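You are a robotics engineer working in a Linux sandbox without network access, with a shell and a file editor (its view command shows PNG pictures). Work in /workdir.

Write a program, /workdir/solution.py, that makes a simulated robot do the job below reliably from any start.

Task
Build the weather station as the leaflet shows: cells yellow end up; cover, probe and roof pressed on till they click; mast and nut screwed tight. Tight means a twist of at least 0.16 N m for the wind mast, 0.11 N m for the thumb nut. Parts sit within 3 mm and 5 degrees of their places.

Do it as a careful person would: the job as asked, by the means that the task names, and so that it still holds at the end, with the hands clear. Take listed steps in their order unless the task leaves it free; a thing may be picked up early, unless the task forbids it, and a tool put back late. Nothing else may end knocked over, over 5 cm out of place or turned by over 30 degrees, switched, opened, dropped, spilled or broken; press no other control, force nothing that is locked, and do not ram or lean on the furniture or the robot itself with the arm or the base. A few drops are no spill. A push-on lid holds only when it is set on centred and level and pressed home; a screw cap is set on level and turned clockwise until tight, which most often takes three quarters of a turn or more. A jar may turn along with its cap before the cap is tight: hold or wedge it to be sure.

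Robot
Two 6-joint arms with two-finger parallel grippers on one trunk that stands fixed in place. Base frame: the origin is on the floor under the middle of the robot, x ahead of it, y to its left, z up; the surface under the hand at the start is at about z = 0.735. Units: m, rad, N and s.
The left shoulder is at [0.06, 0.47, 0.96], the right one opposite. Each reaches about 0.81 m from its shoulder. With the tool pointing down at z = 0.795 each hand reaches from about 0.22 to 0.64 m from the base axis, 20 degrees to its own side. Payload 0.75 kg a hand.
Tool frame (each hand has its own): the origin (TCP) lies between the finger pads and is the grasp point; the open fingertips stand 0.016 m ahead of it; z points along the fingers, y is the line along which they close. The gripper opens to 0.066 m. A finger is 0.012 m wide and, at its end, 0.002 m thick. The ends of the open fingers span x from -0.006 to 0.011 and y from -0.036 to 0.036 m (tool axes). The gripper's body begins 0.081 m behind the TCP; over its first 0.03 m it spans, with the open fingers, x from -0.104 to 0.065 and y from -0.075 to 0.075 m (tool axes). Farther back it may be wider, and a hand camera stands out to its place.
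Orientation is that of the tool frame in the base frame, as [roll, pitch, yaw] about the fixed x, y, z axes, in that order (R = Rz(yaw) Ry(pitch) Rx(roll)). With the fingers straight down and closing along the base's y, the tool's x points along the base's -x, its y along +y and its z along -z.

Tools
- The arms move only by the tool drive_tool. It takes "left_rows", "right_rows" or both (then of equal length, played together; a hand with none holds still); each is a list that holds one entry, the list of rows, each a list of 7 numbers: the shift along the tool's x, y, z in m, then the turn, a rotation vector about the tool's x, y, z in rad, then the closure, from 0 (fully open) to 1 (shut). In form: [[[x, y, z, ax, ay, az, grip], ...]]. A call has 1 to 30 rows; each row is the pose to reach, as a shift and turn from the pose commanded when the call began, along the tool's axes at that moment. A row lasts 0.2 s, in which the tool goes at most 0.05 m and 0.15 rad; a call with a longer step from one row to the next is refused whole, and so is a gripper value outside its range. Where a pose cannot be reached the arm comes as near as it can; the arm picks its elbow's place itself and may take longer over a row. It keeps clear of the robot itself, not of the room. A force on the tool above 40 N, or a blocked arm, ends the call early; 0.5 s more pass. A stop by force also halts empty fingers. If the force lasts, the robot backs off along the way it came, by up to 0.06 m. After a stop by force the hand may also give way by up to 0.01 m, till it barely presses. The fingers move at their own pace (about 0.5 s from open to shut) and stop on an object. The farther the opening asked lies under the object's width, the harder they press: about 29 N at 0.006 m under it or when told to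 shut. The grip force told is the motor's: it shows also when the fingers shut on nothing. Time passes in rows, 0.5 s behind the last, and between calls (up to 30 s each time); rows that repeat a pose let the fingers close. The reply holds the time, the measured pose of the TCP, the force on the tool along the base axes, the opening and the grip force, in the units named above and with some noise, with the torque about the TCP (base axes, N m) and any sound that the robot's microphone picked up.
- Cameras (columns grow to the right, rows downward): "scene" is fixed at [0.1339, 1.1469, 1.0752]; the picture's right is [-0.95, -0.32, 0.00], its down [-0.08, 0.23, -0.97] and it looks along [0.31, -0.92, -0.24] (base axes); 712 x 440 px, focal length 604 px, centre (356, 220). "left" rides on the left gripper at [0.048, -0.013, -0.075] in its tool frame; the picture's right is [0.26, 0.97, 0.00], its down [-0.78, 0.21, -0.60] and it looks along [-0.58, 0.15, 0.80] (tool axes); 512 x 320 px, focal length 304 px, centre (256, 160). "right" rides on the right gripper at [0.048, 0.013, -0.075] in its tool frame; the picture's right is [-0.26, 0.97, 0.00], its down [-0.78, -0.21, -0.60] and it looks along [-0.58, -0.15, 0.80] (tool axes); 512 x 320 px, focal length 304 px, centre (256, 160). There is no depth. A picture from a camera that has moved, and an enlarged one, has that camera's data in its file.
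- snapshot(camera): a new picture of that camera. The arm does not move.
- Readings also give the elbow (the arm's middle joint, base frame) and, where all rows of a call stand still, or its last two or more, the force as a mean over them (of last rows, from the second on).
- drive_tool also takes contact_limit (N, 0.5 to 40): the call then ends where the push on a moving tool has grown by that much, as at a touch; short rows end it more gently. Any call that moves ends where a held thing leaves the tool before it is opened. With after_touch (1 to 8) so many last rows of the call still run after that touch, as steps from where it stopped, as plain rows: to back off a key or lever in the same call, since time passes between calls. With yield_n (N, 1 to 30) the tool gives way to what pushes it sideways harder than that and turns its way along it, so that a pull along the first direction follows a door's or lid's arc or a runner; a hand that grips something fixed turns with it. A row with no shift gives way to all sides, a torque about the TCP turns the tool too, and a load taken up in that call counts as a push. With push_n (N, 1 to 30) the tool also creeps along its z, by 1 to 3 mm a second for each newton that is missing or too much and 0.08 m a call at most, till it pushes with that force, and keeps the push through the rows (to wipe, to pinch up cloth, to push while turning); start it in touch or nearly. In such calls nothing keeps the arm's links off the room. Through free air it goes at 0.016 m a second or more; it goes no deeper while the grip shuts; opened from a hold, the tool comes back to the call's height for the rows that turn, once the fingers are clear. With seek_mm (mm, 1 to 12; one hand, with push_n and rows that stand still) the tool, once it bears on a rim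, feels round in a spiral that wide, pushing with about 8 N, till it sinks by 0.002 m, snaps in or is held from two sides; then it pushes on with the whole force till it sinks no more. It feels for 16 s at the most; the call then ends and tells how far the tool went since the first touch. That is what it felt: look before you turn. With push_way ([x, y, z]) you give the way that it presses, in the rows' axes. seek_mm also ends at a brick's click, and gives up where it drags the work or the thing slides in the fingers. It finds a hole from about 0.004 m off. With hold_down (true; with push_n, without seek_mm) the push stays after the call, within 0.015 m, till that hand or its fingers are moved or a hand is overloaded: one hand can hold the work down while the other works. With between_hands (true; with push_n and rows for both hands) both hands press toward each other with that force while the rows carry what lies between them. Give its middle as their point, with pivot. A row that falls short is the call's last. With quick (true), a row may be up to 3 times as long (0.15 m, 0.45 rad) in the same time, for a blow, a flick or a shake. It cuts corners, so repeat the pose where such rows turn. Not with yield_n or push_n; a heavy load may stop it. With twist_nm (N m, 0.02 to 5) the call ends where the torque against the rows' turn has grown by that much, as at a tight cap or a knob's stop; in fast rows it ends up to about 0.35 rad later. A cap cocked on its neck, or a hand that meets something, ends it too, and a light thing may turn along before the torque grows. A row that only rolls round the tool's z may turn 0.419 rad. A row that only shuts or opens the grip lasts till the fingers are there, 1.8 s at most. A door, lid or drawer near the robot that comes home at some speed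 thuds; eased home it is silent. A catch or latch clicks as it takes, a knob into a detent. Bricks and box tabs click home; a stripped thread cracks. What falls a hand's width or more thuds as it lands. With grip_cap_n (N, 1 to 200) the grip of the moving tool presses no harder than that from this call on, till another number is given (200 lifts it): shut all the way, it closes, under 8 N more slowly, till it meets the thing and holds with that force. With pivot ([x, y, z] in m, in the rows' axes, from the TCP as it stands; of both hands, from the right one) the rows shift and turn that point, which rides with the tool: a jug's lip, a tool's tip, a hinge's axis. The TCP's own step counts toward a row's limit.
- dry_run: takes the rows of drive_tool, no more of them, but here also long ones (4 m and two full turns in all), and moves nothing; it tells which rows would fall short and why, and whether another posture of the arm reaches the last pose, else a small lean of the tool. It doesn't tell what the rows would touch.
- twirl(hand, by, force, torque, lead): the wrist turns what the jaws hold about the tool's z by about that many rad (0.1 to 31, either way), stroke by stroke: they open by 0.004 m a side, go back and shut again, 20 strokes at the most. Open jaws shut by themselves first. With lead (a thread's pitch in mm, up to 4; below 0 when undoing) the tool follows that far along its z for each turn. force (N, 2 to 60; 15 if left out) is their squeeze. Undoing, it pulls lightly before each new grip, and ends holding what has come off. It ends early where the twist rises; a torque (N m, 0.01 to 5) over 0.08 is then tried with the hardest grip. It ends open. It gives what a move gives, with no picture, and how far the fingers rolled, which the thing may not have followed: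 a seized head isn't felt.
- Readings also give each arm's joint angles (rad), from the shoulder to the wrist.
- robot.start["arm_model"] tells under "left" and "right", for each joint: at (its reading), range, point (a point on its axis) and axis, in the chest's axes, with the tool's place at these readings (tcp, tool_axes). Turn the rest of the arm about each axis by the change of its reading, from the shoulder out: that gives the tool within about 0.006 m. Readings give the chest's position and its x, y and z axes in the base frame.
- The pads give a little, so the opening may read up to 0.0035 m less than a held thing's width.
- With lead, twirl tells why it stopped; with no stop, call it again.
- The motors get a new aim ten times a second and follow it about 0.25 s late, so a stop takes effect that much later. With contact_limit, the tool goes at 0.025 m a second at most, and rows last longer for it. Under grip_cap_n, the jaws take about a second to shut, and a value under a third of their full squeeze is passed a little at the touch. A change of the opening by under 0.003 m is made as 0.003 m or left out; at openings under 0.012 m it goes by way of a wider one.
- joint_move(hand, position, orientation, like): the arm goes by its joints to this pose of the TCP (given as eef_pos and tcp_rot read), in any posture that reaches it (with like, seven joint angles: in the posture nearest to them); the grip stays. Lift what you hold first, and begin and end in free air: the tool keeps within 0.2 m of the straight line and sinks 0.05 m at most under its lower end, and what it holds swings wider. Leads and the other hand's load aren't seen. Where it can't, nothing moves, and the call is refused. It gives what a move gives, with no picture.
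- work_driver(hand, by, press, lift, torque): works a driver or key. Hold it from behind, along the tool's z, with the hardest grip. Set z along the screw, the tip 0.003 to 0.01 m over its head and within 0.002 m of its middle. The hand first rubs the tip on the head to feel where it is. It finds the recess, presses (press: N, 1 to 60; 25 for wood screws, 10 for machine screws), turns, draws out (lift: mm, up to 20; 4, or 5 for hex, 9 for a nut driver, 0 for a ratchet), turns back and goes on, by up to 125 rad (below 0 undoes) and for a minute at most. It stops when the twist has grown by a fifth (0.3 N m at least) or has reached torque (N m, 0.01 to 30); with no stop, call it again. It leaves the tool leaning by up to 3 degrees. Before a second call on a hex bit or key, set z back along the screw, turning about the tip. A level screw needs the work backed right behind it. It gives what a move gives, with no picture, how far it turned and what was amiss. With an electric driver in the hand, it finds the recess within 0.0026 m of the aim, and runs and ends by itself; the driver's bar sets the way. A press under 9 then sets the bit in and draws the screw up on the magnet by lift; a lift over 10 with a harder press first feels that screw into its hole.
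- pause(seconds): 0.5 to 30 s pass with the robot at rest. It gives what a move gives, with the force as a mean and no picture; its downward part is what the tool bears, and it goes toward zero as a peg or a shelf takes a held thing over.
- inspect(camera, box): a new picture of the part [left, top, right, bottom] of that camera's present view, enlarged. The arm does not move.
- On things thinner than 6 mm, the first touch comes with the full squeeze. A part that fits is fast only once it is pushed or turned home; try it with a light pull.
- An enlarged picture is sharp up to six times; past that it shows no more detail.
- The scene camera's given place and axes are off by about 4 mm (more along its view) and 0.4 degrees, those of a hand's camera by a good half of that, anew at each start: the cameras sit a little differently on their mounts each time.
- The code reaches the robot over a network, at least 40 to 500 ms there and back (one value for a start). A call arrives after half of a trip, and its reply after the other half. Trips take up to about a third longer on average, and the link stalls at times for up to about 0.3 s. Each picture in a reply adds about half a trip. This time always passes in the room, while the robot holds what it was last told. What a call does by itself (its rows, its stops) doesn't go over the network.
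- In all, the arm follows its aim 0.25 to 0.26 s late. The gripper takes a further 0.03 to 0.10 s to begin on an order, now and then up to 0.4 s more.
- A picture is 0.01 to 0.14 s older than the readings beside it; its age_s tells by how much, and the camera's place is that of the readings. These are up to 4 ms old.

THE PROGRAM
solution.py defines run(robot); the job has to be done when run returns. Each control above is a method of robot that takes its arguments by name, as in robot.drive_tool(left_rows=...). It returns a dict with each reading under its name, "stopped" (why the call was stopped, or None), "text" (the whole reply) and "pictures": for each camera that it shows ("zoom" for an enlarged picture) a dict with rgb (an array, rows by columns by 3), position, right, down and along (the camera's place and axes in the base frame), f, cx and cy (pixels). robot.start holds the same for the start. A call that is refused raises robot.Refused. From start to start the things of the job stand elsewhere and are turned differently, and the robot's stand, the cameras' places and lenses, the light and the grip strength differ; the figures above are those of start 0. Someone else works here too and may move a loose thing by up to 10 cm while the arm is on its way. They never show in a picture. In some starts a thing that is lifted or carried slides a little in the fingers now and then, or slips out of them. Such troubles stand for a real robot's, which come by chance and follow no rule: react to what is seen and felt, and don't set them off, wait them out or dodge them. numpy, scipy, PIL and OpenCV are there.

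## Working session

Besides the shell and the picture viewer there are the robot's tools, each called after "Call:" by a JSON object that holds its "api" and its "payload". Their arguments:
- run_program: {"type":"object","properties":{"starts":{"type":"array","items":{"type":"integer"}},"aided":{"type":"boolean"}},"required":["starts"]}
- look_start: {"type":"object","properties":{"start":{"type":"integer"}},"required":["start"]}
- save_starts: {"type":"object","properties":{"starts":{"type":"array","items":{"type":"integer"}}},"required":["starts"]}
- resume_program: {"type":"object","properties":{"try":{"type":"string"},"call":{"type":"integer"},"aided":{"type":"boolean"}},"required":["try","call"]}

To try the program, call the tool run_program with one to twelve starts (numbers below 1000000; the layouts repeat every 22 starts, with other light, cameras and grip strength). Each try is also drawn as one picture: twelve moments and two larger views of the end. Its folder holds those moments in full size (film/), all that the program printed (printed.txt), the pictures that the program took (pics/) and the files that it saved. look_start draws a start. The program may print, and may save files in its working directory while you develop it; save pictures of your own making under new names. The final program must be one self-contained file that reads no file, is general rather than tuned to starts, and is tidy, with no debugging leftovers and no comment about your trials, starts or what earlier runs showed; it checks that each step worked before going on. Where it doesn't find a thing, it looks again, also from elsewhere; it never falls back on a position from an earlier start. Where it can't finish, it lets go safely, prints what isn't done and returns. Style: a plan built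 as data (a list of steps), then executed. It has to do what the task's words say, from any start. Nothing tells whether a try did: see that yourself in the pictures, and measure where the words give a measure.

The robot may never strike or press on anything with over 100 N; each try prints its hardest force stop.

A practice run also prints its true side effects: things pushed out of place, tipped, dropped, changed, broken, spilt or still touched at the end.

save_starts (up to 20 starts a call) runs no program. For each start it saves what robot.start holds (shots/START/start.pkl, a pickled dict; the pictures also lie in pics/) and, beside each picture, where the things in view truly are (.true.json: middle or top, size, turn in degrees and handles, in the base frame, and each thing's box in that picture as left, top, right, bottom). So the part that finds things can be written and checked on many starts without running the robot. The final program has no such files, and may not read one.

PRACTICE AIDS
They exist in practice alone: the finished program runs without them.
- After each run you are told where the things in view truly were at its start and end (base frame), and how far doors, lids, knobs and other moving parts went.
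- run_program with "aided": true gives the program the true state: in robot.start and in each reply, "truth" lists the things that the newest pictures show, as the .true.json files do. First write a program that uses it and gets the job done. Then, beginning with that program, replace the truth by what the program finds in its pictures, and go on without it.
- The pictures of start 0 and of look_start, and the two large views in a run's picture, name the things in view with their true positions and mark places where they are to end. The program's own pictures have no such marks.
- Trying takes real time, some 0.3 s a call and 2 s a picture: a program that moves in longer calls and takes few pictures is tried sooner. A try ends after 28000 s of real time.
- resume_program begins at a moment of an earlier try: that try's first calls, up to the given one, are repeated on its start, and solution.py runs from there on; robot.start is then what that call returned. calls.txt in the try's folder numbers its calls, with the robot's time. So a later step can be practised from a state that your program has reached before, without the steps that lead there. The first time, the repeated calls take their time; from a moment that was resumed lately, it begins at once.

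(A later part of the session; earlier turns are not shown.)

View /workdir/runs/038_start2/film.png

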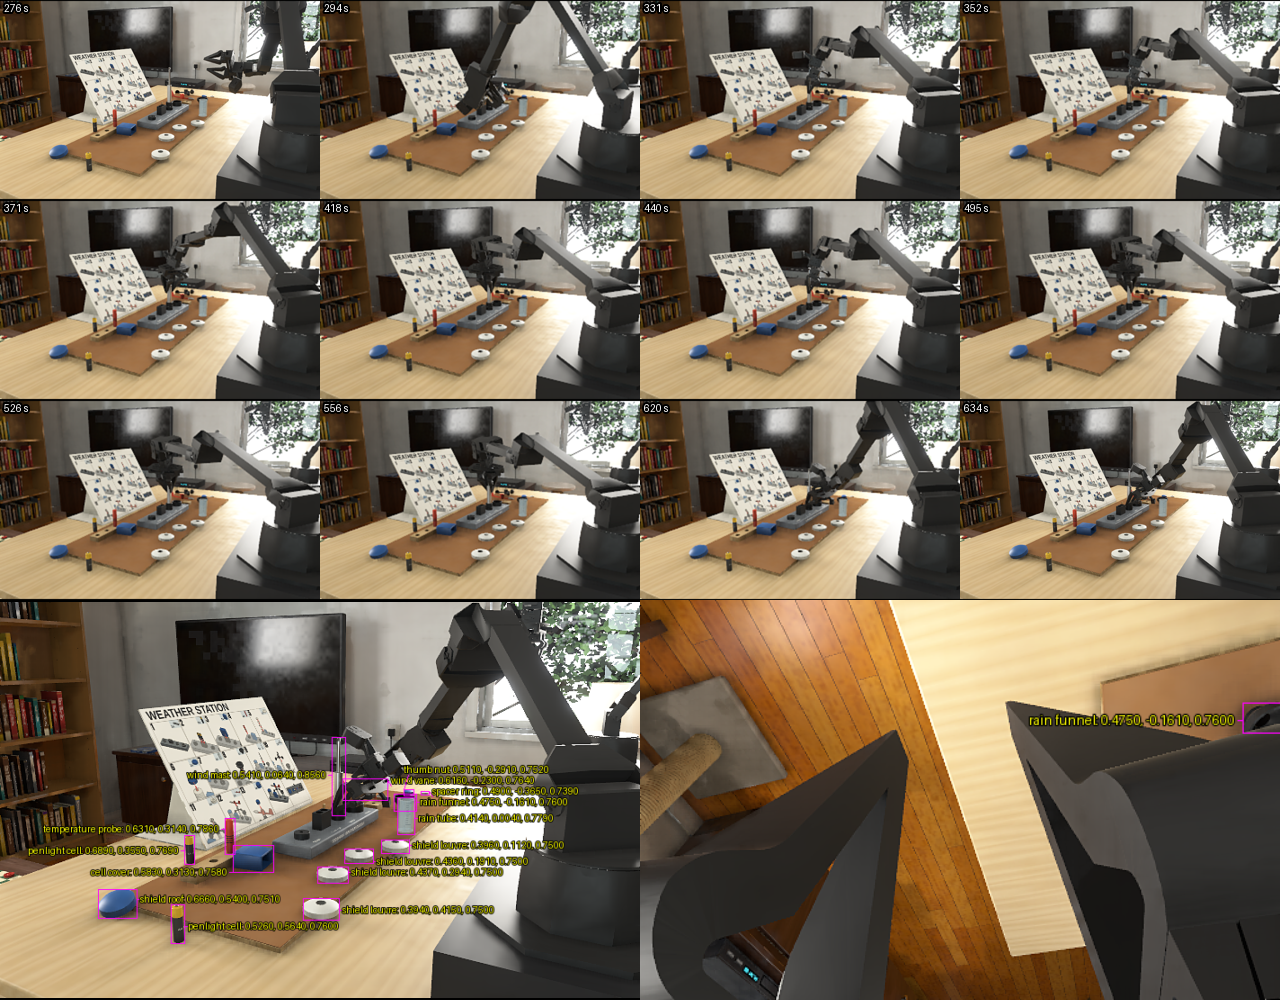

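```bash
cd /workdir; wc -l src/*.py; cat src/k_build.py
```

```text
   178 src/a_base.py
   174 src/b_shapes.py
   234 src/c_fit.py
   133 src/d_calib.py
   291 src/e_search.py
   259 src/f_arm.py
    96 src/g_room.py
   242 src/h_grasp.py
   191 src/i_bench.py
    39 src/j_plan.py
   415 src/k_build.py
  2252 total


# ------------------------------------------------------------------ building

HOVER, FIRST_TURN, STRAY = 12 * MM, 45 * DEG, 3.5 * MM
XTRA = 2
TOP_PUSH, SEATED, CENTRED, SQUARE, ROUNDS = 32.0, 2.3 * MM, 3 * MM, 4.5 * DEG, 9


def note(*_):
    pass


def keep(*_):
    pass


def sample(thing, count=40):
    return apply(thing.T, thing.shape.skin[::max(1, len(thing.shape.skin) // count)])


def credit(thing, support, views, scene):
    """How well the pictures bear out a fitted part, from 0 to 1."""
    share, count = support
    return share * min(count / 12, 1) * colouring(thing, views, scene, unseen=1.0)


class Builder(Bench):
    """Takes the parts, puts them in their places and checks them there."""

    def __init__(self, robot):
        super().__init__(robot)
        self.mishaps = Trouble, robot.Refused
        self.placed, self.fast = None, False    # this step's part once it is on, and whether it has clicked or is tight
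        self.upset, self.stale = False, True    # whether the hands have to be freed, and the parts to be found anew

    def host(self, step):
        return next(thing for thing in [self.base] + self.built if thing.kind == step.host)

    def seat(self, step, height=0.0, turn=0.0):
        return self.host(step).T @ pose(np.array(step.place) * MM + height * UP, rot_z(turn))

    def offset(self, step, thing):
        """Where a part's foot is, seen from its seat."""
        return apply(inv(self.seat(step)), thing.T[:3, 3])

    def squared(self, step, thing, height):
        """The pose nearest to a part's own in which it stands straight, so far over its seat."""
        axes = self.seat(step)[:3, :3]
        turn = heading(axes.T @ rot(swing(thing.T[:3, 2], axes[:, 2])) @ thing.T[:3, 0])
        return self.seat(step, height, math.pi * round(turn / math.pi) if thing.kind == "cover" else turn)

    # Measuring

    def close_views(self, ball, points, elevation, side=None):
        """Two pictures by the nearer hand's camera, and all that may show in them."""
        arm = min(self.arms, key=lambda arm: norm(ball[0] - arm.shoulder))
        self.park(arm.other)
        if arm.drift > MOST_DRIFT:
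            self.park(arm)
        return self.views_of(arm, ball, points, elevation, side), self.scene(arm)

    def examine(self, thing):
        """Fits a loose part to new close pictures."""
        side = thing.T[:3, 2] if thing.kind in ("cover", "tube") and lean(thing.T) > 0.5 else None
        views, scene = self.close_views((thing.middle, thing.shape.radius + 12 * MM), sample(thing), 38 * DEG, side)
        before = thing.T.copy()
        fit({thing: resting_belief(thing, self.mat, 4 * MM)}, views, scene, (6, 4, 2.5, 1.5), MM)
        support = fit({thing: grounded_belief(thing, self.mat)}, views, scene, (2.5, 1.5, 0.8, 0.5), 0.7 * MM)[thing]
        note("examine", thing.kind, support, credit(thing, support, views, scene), d6(before, thing.T), mm(thing.middle), lean(thing.T) / DEG)
        keep("look_" + thing.kind, views, [thing], scene)
        if credit(thing, support, views, scene) < 0.25:
            raise Trouble(f"the {thing.kind} is not where it was")
        if thing.kind == "cover":
            note("openness", openness(thing, views))
            if (openness(thing, views) or 0) < 0:
                turn_over(thing)

    def track(self, step, views, scene):
        """Follows the base, which may slide, and the step's host, which may lean."""
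        host = self.host(step)
        before, hb = self.base.T.copy(), host.T.copy()
        prior = belief(self.base, (1.5 * MM, 1.5 * MM, 0.5 * MM), (0.002, 0.002, 0.006))
        support = fit({self.base: prior}, views, scene, (5, 3, 2, 1.2), MM, self.riders(self.base))[self.base]
        if host is not self.base:
            fit({host: belief(host, (MM, MM, 0.5 * MM), 0.008)}, views, scene, (3, 2, 1.2), MM, self.riders(host))
        note("  track", support, "base", d6(before, self.base.T), "host", d6(hb, host.T))
        if support[0] < 0.35:
            raise Trouble("the station is not where it was")

    def riders(self, host):
        return [thing for thing in self.built if thing is not self.placed and host.kind in ("base", HOSTS[thing.kind])]

    def measure_load(self, step, arm):
        """Looks at the held part over its seat with both cameras, and notes how it sits in the hand."""
        thing, host, watcher = arm.load, self.host(step), arm.other
        entry, top = self.seat(step, step.travel * MM)[:3, 3], apply(thing.T, [0, 0, min(thing.shape.height, 0.08)])
        radius = max(norm(top - entry) / 2 + 16 * MM, min(thing.shape.radius, 0.05) + 8 * MM)
        points = np.vstack([sample(thing, 30), entry + circle(12 * MM, 0, 12)])
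        views = self.views_of(watcher, ((entry + top) / 2 - UP * 8 * MM, radius), points, 20 * DEG) + [arm.look()]
        scene, before, trials = self.scene(watcher), thing.T, []
        self.track(step, views, scene)
        for slip in np.array([0, -7, 7]) * MM:
            thing.T = shifted(before, slip * UP)
            prior = belief(thing, 3 * MM, (0.05, 0.15, 0.05), arm.hand[:3, :3])
            _, count = fit({thing: prior}, views, scene, (7, 5, 3, 2, 1.2), MM)[thing]
            trials.append((count * (0.93 if slip else 1), slip, thing.T))
        thing.T = max(trials)[2]
        beliefs = {host: belief(host, 0.5 * MM, 0.002), thing: belief(thing, MM, 0.02)}
        support = fit(beliefs, views, scene, (2, 1.2, 0.8, 0.5), MM, self.riders(host))
        note("measure", support[thing], credit(thing, support[thing], views, scene), support[host], [t[0] for t in trials], "in hand", d6(inv(arm.hand) @ before, inv(arm.hand) @ thing.T), "open", thing.kind == "cover" and openness(thing, views))
        keep("hover_" + thing.kind, views, [thing, host], scene)
        if credit(thing, support[thing], views, scene) < 0.2:
            thing.T = before
            raise Trouble(f"the {thing.kind} does not show in the fingers as it should")
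        arm.hold(thing)

    def check(self, step):
        """Looks at the part that has been put on; returns how high it stands over its seat, or None if it is askew."""
        thing, span = self.placed, step.travel * MM + self.placed.shape.height
        ball = self.seat(step, span / 2)[:3, 3], max(span / 2, thing.shape.radius) + 14 * MM
        thing.T = self.squared(step, thing, 0.0)
        views, scene = self.close_views(ball, sample(thing), 24 * DEG)
        self.track(step, views, scene)
        starts = [pose((0, 0, height * MM)) for height in np.arange(0, step.travel + 6, 6)]
        starts += [pose(rotation=rot_z(turn * DEG)) for turn in SPINS.get(thing.kind, ())]
        home, trials = self.squared(step, thing, 0.0), []
        for number, start in enumerate(starts):
            thing.T = home @ start
            prior = belief(thing, (1.5 * MM, 1.5 * MM, 3 * MM), (0.03, 0.03, 0.2))
            support = fit({thing: prior}, views, scene, (6, 4, 2.5, 1.5, 1, 0.7), 0.5 * MM)[thing]
            trials.append((credit(thing, support, views, scene) * (0.93 if number else 1), number, thing.T))
        worth, _, thing.T = max(trials)
        offset, tilt = self.offset(step, thing), lean(inv(home) @ thing.T)
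        note("check", thing.kind, worth, np.array([t[0] for t in trials[:8]]), mm(offset), tilt / DEG)
        keep("done_" + thing.kind, views, [thing, self.host(step)], scene)
        if worth < 0.22:
            self.built.remove(thing)
            self.placed = None
            raise Trouble(f"the {thing.kind} is not in its place")
        if max(tilt / SQUARE, norm(offset[:2]) / CENTRED) > (2 if self.fast or step.twists else 1):
            return None
        thing.T = self.squared(step, thing, offset[2] if offset[2] > SEATED else 0.0)
        return offset[2]

    # Carrying

    def reach(self, thing, hold):
        """Brings the open fingers round a part, or the shut ones over it; returns the hand's pose there."""
        arm = hold.arm
        self.park(arm.other)
        arm.open_to(hold.style.opening)
        self.go(arm, arm.joints(thing.T @ hold.grip @ pose(hold.away)))
        if hold.style.span:
            views, scene, before = [arm.look()], self.scene(arm), thing.T.copy()
            support = fit({thing: belief(thing, 0.8 * MM, 0.005)}, views, scene, (3.5, 2, 1.2, 0.8), 0.3 * MM)[thing]
            note("pre", support, credit(thing, support, views, scene), d6(before, thing.T))
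            keep("pre_" + thing.kind, views, [thing], scene)
            if thing is not self.placed and credit(thing, support, views, scene) < 0.2:
                raise Trouble(f"the {thing.kind} is not where it was")
        arm.engaged = hold
        if not arm.settle(thing.T @ hold.grip, PAD, np.array([1.3, 1.3, 1.2]) * MM):
            raise Trouble(f"the fingers cannot get at the {thing.kind}")
        return thing.T @ hold.grip

    def shut_on(self, thing, arm):
        arm.open_to(0)
        if not arm.grips:
            note("width", mm(arm.width))
            raise Trouble(f"the fingers did not get the {thing.kind}")

    def pick(self, thing, hold, rise):
        arm = hold.arm
        hand = self.reach(thing, hold)
        self.shut_on(thing, arm)
        note("shut", mm(arm.width), hold.style.span, d6(arm.hand, hand))
        if thing is self.placed:
            self.loose.append(self.built.pop())
            self.placed = None
        across, middle = arm.hand[:3, 1], apply(thing.T, [0, 0, apply(hold.grip, PAD)[2]])
        thing.T = shifted(thing.T, across * (across @ (arm.hand[:3, 3] - middle)))
        arm.hold(thing)
        arm.slide(shifted(arm.hand, UP * rise))

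    def carry(self, arm, sites):
        """Takes the held part over the site that suits its hand best; returns the hand's pose at that site."""
        turns = [pose(rotation=rot_z(turn * DEG)) for turn in range(0, 360, 180 if arm.load.kind == "cover" else 5)]
        holds = [(site.best(arm, arm.engaged.style, site.thing.T @ turns @ inv(arm.grip)), site) for site in sites]
        hold, site = min(holds, key=lambda pair: pair[0].cost, default=(Hold(math.inf), None))
        if hold.arm is None:
            raise Trouble(f"the {arm.load.kind} cannot be set down as it is held")
        hand, arm.engaged = site.thing.T @ hold.grip, hold
        self.go(arm, arm.joints(shifted(hand, UP * site.rise)))
        return hand

    def set_down(self, arm, sites):
        hand = self.carry(arm, sites)
        hand = shifted(hand, -UP * heights_over_ground(apply(hand @ arm.grip, arm.load.shape.points), self.mat).min())
        if arm.settle(shifted(hand, 5 * MM * UP), PAD, 3 * MM):
            for _, push in itertools.islice(arm.descent(PAD, apply(hand, PAD)[2]), 12):
                if push > 2 or arm.hand[2, 3] < hand[2, 3] - 2 * MM:
                    break
        note("down", d6(arm.hand, hand))
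        arm.let_go()

    def fetch(self, step):
        """Brings the step's part over its seat, taking it anew on the way if it has to; returns the arm that holds it."""
        candidates = [self.placed] if self.placed else [thing for thing in self.loose if thing.kind == step.part]
        if not candidates:
            raise Trouble(f"the {step.part} is nowhere to be seen")
        thing, top = min(candidates, key=lambda thing: norm(self.offset(step, thing))), step.travel * MM + HOVER
        for _ in range(4):
            if not self.placed:
                self.examine(thing)
            rooms, rise = self.rooms(thing), max(top - self.offset(step, thing)[2], HOVER) if self.placed else LIFT
            goal = Site(thing.at(self.seat(step)), rooms, top, FIRST_TURN * bool(step.twists), spins=True)
            hold, site = first_leg(Site(thing, rooms, rise), goal, lambda: self.stages(thing, rooms))
            note("hold", hold.arm.name, hold.style.tilt / DEG, hold.style, hold.cost, "direct" if site is goal else site.thing.T[:3, 3])
            self.pick(thing, hold, rise)
            if site is goal:
                self.carry(hold.arm, [goal])
                return hold.arm
            self.set_down(hold.arm, [site])
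        raise Trouble(f"no hand gets a useful hold on the {step.part}")

    # Fitting together

    def lower(self, step, arm, patience):
        """Lowers the held part toward its seat; tells whether it got into its guide.

        Until it is inside, it is pushed with no more than `patience`.
        """
        arm.clicked, inside = False, False
        for reply, push in itertools.islice(arm.descent(arm.grip[:3, 3], self.seat(step)[2, 3]), 60):
            height = self.offset(step, arm.load)[2]
            inside = height < (step.travel - 2.5) * MM or arm.clicked
            home = arm.clicked if step.clicks else inside and push > 2 if step.twists else push and height < 1.8 * MM
            if home or reply["stopped"] or push > (step.force if inside else patience) or height < -3 * MM:
                break
        note("lowered", inside, arm.clicked, mm(self.offset(step, arm.load)))
        if not inside:
            keep("blocked_" + step.part, [arm.other.look(arm.load.T[:3, 3], 0.03)], [arm.load, self.host(step)], self.scene(arm.other))
        arm.ease()
        if not arm.grips:
            raise Trouble(f"the {step.part} has left the fingers")
        return inside

    def put_on(self, step):
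        """Lines the part up over its seat and lowers it, anew if it meets a rim; a screw gets its first turn."""
        arm = self.fetch(step)
        for patience in step.force * np.array([0.5, 0.5, 0.75, 1]):
            self.measure_load(step, arm)
            hand = self.squared(step, arm.load, (step.travel + 3) * MM) @ inv(arm.grip)
            aligned = arm.settle(hand, arm.grip[:3, 3], np.array([0.7, 0.7, 2]) * MM)
            note("aligned", aligned, mm(self.offset(step, arm.load)))
            if aligned and self.lower(step, arm, patience):
                break
            arm.slide(shifted(arm.hand, HOVER * UP))
        else:
            raise Trouble(f"the {step.part} does not go in")
        if step.twists:
            arm.orbit(shifted(arm.hand, -2 * MM * UP), self.seat(step)[:3, 3], -FIRST_TURN)
            arm.ease()
        self.leave_on(arm)
        self.fast = step.clicks and arm.clicked

    def leave_on(self, arm):
        self.placed, self.fast = arm.load, False
        self.loose.remove(arm.load)
        self.built.append(arm.load)
        arm.let_go()

    def press(self, step):
        """Presses the part home with shut fingers on its top; tells whether it clicked."""
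        thing = self.placed
        hold = best_hold(Site(thing, self.rooms(thing), spot=f"{thing.kind} top"))
        note("press", hold.arm.name, hold.style.tilt / DEG, hold.cost)
        arm, touch = hold.arm, apply(self.reach(thing, hold), PAD)[2] - TOP_GAP * MM
        floor, arm.clicked = touch - self.offset(step, thing)[2] - 6 * MM, False
        for reply, push in itertools.islice(arm.descent(PAD, touch), 60):
            if arm.clicked or reply["stopped"] or push > TOP_PUSH or apply(arm.hand, PAD)[2] < floor:
                break
        arm.ease()
        arm.let_go()
        return arm.clicked

    def sight(self, arm):
        """Finds the screw between the open fingers anew; where it has moved, the whole station has."""
        thing, before, views, scene = self.placed, self.placed.T, [arm.look()], self.scene(arm)
        prior = belief(thing, (2.5 * MM, 2.5 * MM, 0.6 * MM), 0.001)
        support = fit({thing: prior}, views, scene, (6, 4, 2.5, 1.5, 0.8), 0.3 * MM)[thing]
        shift = thing.T[:3, 3] - before[:3, 3]
        note("  sight", support, credit(thing, support, views, scene), mm(shift))
        if credit(thing, support, views, scene) < 0.2:
            thing.T = before
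            keep("sight_" + thing.kind, views, [thing], scene)
            raise Trouble(f"the {thing.kind} does not show between the fingers")
        thing.T = shifted(before, shift * UP)
        for part in [self.base] + self.built:
            part.T = shifted(part.T, shift * (1 - UP))

    def wind(self, step, spot, twist, turns):
        """Turns the screw clockwise in strokes; tells whether it came to resist with this twist within so many turns.

        Strokes with open fingers teach the arm its slack at both ends, and the twist of its own friction.
        """
        thing, height = self.placed, np.clip(self.offset(step, self.placed)[2], 0, step.travel * MM)
        hold, back, forth = widest_sweep(Site(thing.at(self.squared(step, thing, 0.0)), self.rooms(thing), spot=spot))
        note("wind", spot, hold.arm.name, hold.style.tilt / DEG, back / DEG, forth / DEG, mm(height))
        thing.T, arm = self.squared(step, thing, height), hold.arm
        self.park(arm)
        self.reach(thing, hold)
        slack, idle, firm = {back: arm.bias, forth: arm.bias}, [], []

        def swing_open(end):
            arm.bias = slack[end]
            arm.orbit(thing.T @ hold.grip, thing.T[:3, 3], end, free=True)
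            slack[end] = arm.bias

        while len(firm) * (back - forth) < turns * 2 * math.pi and sum(firm[-3:]) + any(firm[-1:]) < 3 + XTRA * (sum(firm) < 6):
            swing_open(back)
            self.sight(arm)
            pads = apply(thing.T @ hold.grip, PAD)
            miss = apply(arm.hand, PAD) - pads
            if len(idle) < 3 or norm(miss) > STRAY:
                swing_open(forth)
                idle.append(arm.torque[2])
                note("  idle", mm(miss), arm.torque[2], mm(apply(arm.hand, PAD) - pads))
                if len(idle) > len(firm) + 9:
                    raise Trouble(f"the fingers cannot follow the {thing.kind}")
                continue
            self.shut_on(thing, arm)
            axis, arm.bias = pads + arm.hand[:3, 1] * (arm.hand[:3, 1] @ (arm.hand[:3, 3] - pads)), slack[forth]
            h0 = arm.hand
            level = twist + bool(XTRA) * 0.04 * max(sum(firm) - 1, 0)
            stopped = arm.orbit(shifted(arm.hand, -MM * UP), axis, forth - back, twist_nm=level)
            firm.append(stopped or arm.torque[2] - np.median(idle) > twist)
            note("  STROKE", len(firm), level, "STOP" if stopped else "", "FIRM" if firm[-1] else "", f"a={rotvec(arm.hand[:3, :3] @ h0[:3, :3].T)[2] / DEG:.0f}", arm.torque[2] - np.median(idle), "miss", mm(miss), "end", mm(apply(arm.hand @ inv(h0), axis) - axis), mm(arm.width), "h", mm(self.offset(step, thing)[2]))
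            arm.open_to(hold.style.opening)
            if stopped:
                arm.rebase()
        swing_open(back)
        arm.orbit(thing.T @ hold.grip, thing.T[:3, 3], 0.0)
        arm.let_go()
        return sum(firm[-3:]) + firm[-1] >= 3

    # Seeing a step through

    def free_hands(self, step):
        """Sets down what is still held, and takes both hands out of the way."""
        for arm in self.arms:
            if arm.engaged:
                arm.ease()
            over_seat = arm.load and norm(self.offset(step, arm.load)[:2]) < 20 * MM
            if arm.load and arm.grips:
                if over_seat:
                    arm.slide(shifted(arm.hand, UP * max(step.travel * MM + HOVER - self.offset(step, arm.load)[2], 3 * MM)))
                self.park(arm.other)
                self.set_down(arm, self.stages(arm.load, {arm: self.room(arm, alone=True)}))
            elif over_seat:
                self.leave_on(arm)
            elif arm.engaged:
                arm.let_go()
        if not all([self.park(arm) for arm in self.arms * 2][2:]):
            raise Trouble("the hands find no way out")
        self.upset = False

    def advance(self, step):
        """Does what the step needs next; tells whether it is seen to be done."""
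        if self.upset:
            self.free_hands(step)
        if not self.placed:
            if self.stale:
                self.take_stock(collections.Counter(s.part for s in PLAN) - collections.Counter(t.kind for t in self.built))
                self.stale = False
            self.put_on(step)
        height = self.check(step)
        if height is None:
            self.put_on(step)
        elif step.twists and (height > SEATED or not self.fast):
            self.fast = [self.wind(step, *stage) for stage in step.twists][-1]
        elif height < SEATED and (self.fast or not step.clicks):
            return True
        elif f"{step.part} top" in GRIPS:
            self.fast |= self.press(step)
        else:
            self.put_on(step)
        return False

    def carry_out(self, step):
        """Works at a step until it is done, starting afresh after a mishap; tells whether that worked."""
        self.placed, self.fast = None, False
        for _ in range(ROUNDS):
            try:
                if self.advance(step):
                    return True
            except self.mishaps as mishap:
                print(f"{step.part}: {mishap}")
                note("TROUBLE", step.part, mishap)
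                self.upset = self.stale = True
        return False

    def withdraw(self, step):
        for _ in range(3):
            try:
                return self.free_hands(step)
            except self.mishaps as mishap:
                print(f"withdrawing: {mishap}")


def run(robot):
    builder = Builder(robot)
    left = list(itertools.dropwhile(builder.carry_out, PLAN))
    builder.withdraw((left or PLAN)[0])
    print("Not done: " + ", ".join(step.part for step in left) if left else "The weather station is built.")
```

```bash
cd /workdir; cat src/j_plan.py; cat src/f_arm.py
```

```text
# ------------------------------------------------------------------ the plan

@dataclass(frozen=True)
class Step:
    """A part goes on or into its host, down a guide of `travel` mm to `place` (mm, in the host's frame).

    The fingers that hold it push with up to `force`.  A part that `clicks` is pressed until it does.
    A screw has `twists`: where it is held, the twist in N m up to which it is turned there, and the most turns.
    """
    part: str
    host: str
    place: tuple
    travel: float
    force: float = 9.0
    clicks: bool = False
    twists: tuple = ()


PLAN = [
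    Step("cell", "base", (HOLDER - CELL_STEP, 0, 26.5), 33.5, force=14),
    Step("cell", "base", (HOLDER + CELL_STEP, 0, 26.5), 33.5, force=14),
    Step("cover", "base", (HOLDER, 0, 26), 50, force=20, clicks=True),
    Step("probe", "base", (TEMP, 0, 27.5), 10, force=20, clicks=True),
    Step("louvre", "probe", (0, 0, 10), 62),
    Step("louvre", "probe", (0, 0, 23), 49),
    Step("louvre", "probe", (0, 0, 36), 36),
    Step("louvre", "probe", (0, 0, 49), 23),
    Step("roof", "probe", (0, 0, 63.5), 8.5, force=20, clicks=True),
    Step("tube", "base", (RAIN, 0, 26), 17.5),
    Step("funnel", "tube", (0, 0, 60.5), 9.5),
    Step("mast", "base", (WIND, 0, 27.5), 10, twists=(("mast", 0.12, 5.5), ("mast collar", 0.2, 1.5))),
    Step("rotor", "mast", (0, 0, 98.5), 71.5),
    Step("ring", "mast", (0, 0, 129), 41),
    Step("vane", "mast", (0, 0, 137.3), 32.7),
    Step("nut", "mast", (0, 0, 162), 12, twists=(("nut", 0.14, 9),)),
]
HOSTS = {step.part: step.host for step in PLAN}


# ---------------------------------------------------------------------- arms

ROW_SHIFT, ROW_TURN, MOST_ROWS = 0.045, 0.14, 30
MOST_DRIFT = 25                                     # calls, after which the commanded pose is no longer known well
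STIFFNESS = np.array([45, 240, 200, 22, 37, 15])    # of the joints, in N m per rad
SPRING, STRIDE_PUSH = 400, 1.5                      # a hand's upward give in N per m, and the push of a blocked step
CLICKS = ("snap", "click")
SWOOP, LEAST_TURN = 12 * MM, np.array([0.005, 0.012, 0.010, 0.008, 0.008, 0.008])


def limb(start, end):
    return Thing("limb", pose(start, rot(swing(UP, unit(end - start)))), LIMB)


class Arm:
    """One arm with its hand, its camera and the part that it holds."""

    def __init__(self, robot, name):
        start = robot.start
        self.robot, self.name, self.side = robot, name, 1 if name == "left" else -1
        self.shoulder = np.add(start["arm_model"][name]["point"][1], start["chest position"])
        self.adopt(np.zeros(17))
        self.closure, self.clicked, self.other = 0.0, False, None
        self.load = self.grip = self.engaged = None     # the held part, its pose in the hand, and the Hold in use
        self.take(start)
        self.aim, self.bias, self.drift = self.read, np.zeros(6), math.inf
        picture = start["pictures"][name]
        self.mount = self.given_mount = inv(self.read) @ camera_pose(picture)
        self.lens, self.frame = picture["f"], np.array(np.shape(picture["rgb"])[1::-1])
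        self.gain = np.ones(3, np.float32)

    def adopt(self, errors):
        """Takes on a calibration: joint offsets, the camera's shift and turn, and the stand's shift and tilt."""
        self.errors, self.stand = errors, self.stand_at(errors)

    def stand_at(self, errors):
        return shifted(turned(np.eye(4), np.r_[errors[15:], 0], self.shoulder - PEDESTAL * UP), errors[12:15])

    def take(self, reply):
        rotation = Rotation.from_euler("xyz", reply[f"{self.name}_tcp_rot"]).as_matrix()
        self.read, self.width = pose(reply[f"{self.name}_eef_pos"], rotation), reply[f"{self.name}_width"]
        self.force, self.torque = np.array(reply[f"{self.name}_ft_force"]), np.array(reply[f"{self.name}_torque"])
        self.clicked |= any(word in line for line in reply["text"].splitlines() if "heard" in line for word in CLICKS)
        if self.load:
            self.load.T = self.hand @ self.grip

    @property
    def q(self):
        return self.motors(self.read) + self.errors[:6]

    @property
    def hand(self):
        return self.hand_at(self.q)

    def hand_at(self, q):
        return self.stand @ forward(self.shoulder, q)

    def joints(self, T):
        """The true joint angles for one true pose of the hand, or an array of them."""
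        return inverse(self.shoulder, inv(self.stand) @ T)

    def motors(self, T):
        """The joint angles that go with a pose as the robot reads it or is told it."""
        return inverse(self.shoulder, T)

    def hold(self, thing):
        """Notes that the hand holds this thing where it now is, or nothing."""
        self.load, self.grip = thing, thing and inv(self.hand) @ thing.T

    def body(self):
        elbow, wrist, _ = arm_points(self.shoulder, self.q)
        return [Thing("hand", self.hand, hand_shape(round(self.width / MM))), limb(elbow, wrist), limb(self.shoulder, elbow)]

    def in_range(self, q):
        return np.minimum(joint_margin(q), joint_margin(q - self.errors[:6]) + 0.05) > 0

    # Moving

    def play(self, aims, **options):
        """Sends commanded poses as rows; returns the last reply."""
        for first in range(0, len(aims), MOST_ROWS):
            batch = aims[first:first + MOST_ROWS]
            steps = np.round([difference(np.eye(4), inv(self.aim) @ T) for T in batch], 4)
            rows = [step + [self.closure] for step in steps.tolist()]
            reply = self.robot.drive_tool(**{f"{self.name}_rows": [rows]}, **options)
            self.take(reply)
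            self.other.take(reply)
            self.aim = self.aim @ pose(steps[-1, :3], rot(steps[-1, 3:]))
            self.drift += math.inf if "out of reach" in reply["text"] else 1
            if reply["stopped"]:
                self.aim, self.drift = self.read, math.inf
                break
        return reply

    def slack(self, q):
        """Each joint's usual sag, and half of its backlash."""
        reach = norm((forward(self.shoulder, q)[:3, 3] - self.shoulder)[:2])
        return np.array([0, 0.01 - 0.052 * reach, -0.010, 0, 0, 0]), np.array([0.003, 0.026 * reach, 0.005, 0, 0, 0])

    def rows_for(self, path, pace):
        """Commanded poses that lead through joint waypoints, and the way that each joint last turns."""
        here, commands = self.q, [self.motors(self.aim)]
        lead = commands[0] - here
        for a, b in zip([here] + path, path):
            way = np.sign(b - a) * (np.abs(b - a) > 0.001)
            for q in (a, b):
                sag, backlash = self.slack(q)
                lead = np.where(way, sag + way * backlash + self.bias - self.errors[:6], lead)
                if q is b or np.abs(q + lead - commands[-1]).max() > 0.006:
                    commands.append(q + lead)
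        aims = []
        for a, b in zip(commands, commands[1:]):
            for count in itertools.count(1):
                poses = [forward(self.shoulder, q) for q in np.linspace(a, b, count + 1)]
                steps = np.array([difference(A, B) for A, B in zip(poses, poses[1:])]).reshape(-1, 2, 3)
                if (np.linalg.norm(steps, axis=2) < pace * np.array([ROW_SHIFT, ROW_TURN])).all():
                    break
            aims += poses[1:]
        return aims, way

    def follow(self, path, pace=1.0, free=True, **options):
        """Moves through joint waypoints; tells whether a twist stopped it.

        In free air, what is missed teaches the arm its slack.
        """
        aims, way = self.rows_for(path, pace)
        stopped = self.play(aims + aims[-1:], **options)["stopped"]
        if stopped and "torque" not in stopped:
            raise Trouble(f"the {self.name} arm was stopped: {stopped}")
        if free:
            miss = np.clip(path[-1] - self.q, -0.02, 0.02) * np.abs(way)
            self.bias = np.clip(self.bias + miss * [0.6, 0.6, 0.5, 0.4, 0.4, 0.4], -0.035, 0.035)
        return bool(stopped)

    def line(self, T, start=None):
        """Joint waypoints that take the hand straight to a pose."""
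        start = self.hand if start is None else start
        step = difference(start, T)
        count = math.ceil(max(norm(step[:3]) / 0.012, norm(step[3:]) / 0.06, 1e-3))
        return list(self.joints(np.array([between(start, T, (k + 1) / count) for k in range(count)])))

    def slide(self, T, free=True):
        self.follow(self.line(T), 0.3, free)

    def rebase(self):
        """Commands an absolute pose, so that the rows that follow start from a known aim."""
        aim = forward(self.shoulder, self.motors(self.read) + self.slack(self.q)[0])
        mirror = np.where([1, 0, 0, 1, 0, 1], -self.side, 1)
        self.take(self.robot.joint_move(
            hand=self.name, position=aim[:3, 3].tolist(), like=np.insert(self.q * mirror, 2, 0).tolist(),
            orientation=Rotation.from_matrix(aim[:3, :3]).as_euler("xyz").tolist()))
        self.aim, self.bias, self.drift = aim, np.zeros(6), 0

    def swoop(self, T, point):
        """Comes down on a pose with each joint turning one way; returns how far a point of the hand is off."""
        end, above = (self.joints(shifted(T, up * UP)) for up in (0, SWOOP))
        way = np.where(end - above > [0, -0.004, 0, 0, 0, 0], 1, -1)      # a shoulder that hardly turns comes from above
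        start = end - way * np.maximum(np.abs(above - end), LEAST_TURN)
        self.follow(self.line(shifted(T, SWOOP * UP))[:-1] + [start, end], 0.15)
        note("    swoop", mm(apply(self.hand, point) - apply(T, point)), mm(self.bias))
        return apply(self.hand, point) - apply(T, point)

    def orbit(self, T, centre, angle, free=False, **options):
        """Takes the hand round a vertical axis, to the pose T turned by this angle; tells whether a twist stopped it."""
        now = rotvec(self.hand[:3, :3] @ T[:3, :3].T)[2]
        angles = np.linspace(now, angle, 1 + math.ceil(abs(angle - now) / (0.85 * ROW_TURN)))[1:]
        return self.follow([self.joints(turned(T, a * UP, centre)) for a in angles], free=free, **options)

    def settle(self, T, point, tolerance, tries=7):
        """Comes down on a pose until a point of the hand is within a tolerance (x, y, z); tells whether it got there."""
        self.swoop(shifted(T, 6 * MM * UP), point)
        for leniency in np.linspace(1, 2, tries):
            miss = self.swoop(T, point)
            if miss[2] > 5 * MM:
                break
            if norm(miss / tolerance) < leniency:
                return True
        return False

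    def pressing(self, q, point):
        """The lead of each joint's aim that makes a point of the hand press down with one newton."""
        heights = [apply(forward(self.shoulder, q + d), point)[2] for d in np.vstack([1e-4 * np.eye(6), np.zeros(6)])]
        return (heights[6] - np.array(heights[:6])) / 1e-4 / STIFFNESS

    def descent(self, point, floor):
        """Goes on straight down step by step, the shorter the nearer a point of the hand is to the floor's height.

        What resists is met with a growing push on that point.  Yields each step's reply and the push that was in vain.
        """
        height = lambda: apply(self.hand, point)[2]
        top, lead = self.hand, self.motors(self.aim) - self.q
        start, force = height(), 0.0
        while True:
            before = height()
            stride = np.clip(min(start - before - 3 * MM, before - floor - 3 * MM), 2 * MM, 2 * MM if force else 7 * MM)
            q = self.joints(shifted(top, (before - stride - start) * UP))
            aim = forward(self.shoulder, q + lead + force * self.pressing(q, point))
            reply = self.play([between(self.aim, aim, 0.5), aim, aim, aim])
            headway = before - height()
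            note("    low", mm(apply(self.hand, point) - apply(top, point))[:2], mm(height() - floor), "f", force, "F", self.force @ rot_z(q[0]))
            stuck = headway < 0.5 * MM
            yield reply, (force + STRIDE_PUSH) * stuck
            force = min(1.25 * force + 1.2, force + 3) if stuck else max(force - SPRING * (headway - stride), 0.0) * (force > 0)

    def ease(self):
        """Takes all push out of the arm."""
        aim = forward(self.shoulder, self.q + self.slack(self.q)[0] + self.bias - self.errors[:6])
        self.play([between(self.aim, aim, share) for share in (0.3, 0.6, 1, 1)])

    def open_to(self, width):
        self.closure = float(np.clip(1 - width / FULL_OPENING, 0, 1))
        self.play([self.aim] * 2)

    @property
    def grips(self):
        """Whether the fingers stand as wide as the part that they are meant to hold."""
        return -5 < self.width / MM - self.engaged.style.span < 3

    def let_go(self):
        """Opens the fingers, and draws the hand clear."""
        hold, self.engaged = self.engaged, None
        self.hold(None)
        self.open_to(hold.style.opening)
        self.slide(self.hand @ pose(hold.away))

    # Looking

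    def camera_at(self, q, errors):
        hand = self.stand_at(errors) @ forward(self.shoulder, q + errors[:6])
        return hand @ pose(errors[6:9], rot(errors[9:12])) @ self.mount

    @property
    def true_mount(self):
        return pose(self.errors[6:9], rot(self.errors[9:12])) @ self.mount

    def look(self, middle=None, radius=None):
        """A new picture; if a ball is given, enlarged to show that ball."""
        if middle is None:
            reply = self.robot.snapshot(camera=self.name)
        else:
            x, y, z = apply(inv(self.hand @ self.true_mount), middle)
            half = np.clip(radius / max(z, 0.02) * self.lens / self.frame[1], 1 / 12, 1 / 2) * self.frame
            centre = np.clip(np.array([x, y]) / max(z, 0.02) * self.lens + self.frame / 2, half, self.frame - half)
            box = [int(round(edge)) for edge in np.r_[centre - half, centre + half]]
            reply = self.robot.inspect(camera=self.name, box=box)
        picture = reply["pictures"][self.name if middle is None else "zoom"]
        q = self.motors(camera_pose(picture) @ inv(self.given_mount))
        view = View(picture["rgb"], picture["f"], (picture["cx"], picture["cy"]), np.eye(4), self, q)
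        self.finish(view)
        return view

    def finish(self, view):
        """Gives a view its calibrated pose and colours, and masks the hand's own fingers."""
        view.T = self.true_mount
        own = [piece.points for piece in hand_shape(round(self.width / MM)).solids[:4]]
        view.free = ~view.cover(own, 3 * view.f / self.lens)
        view.T, view.gain = self.camera_at(view.q, self.errors), self.gain
```

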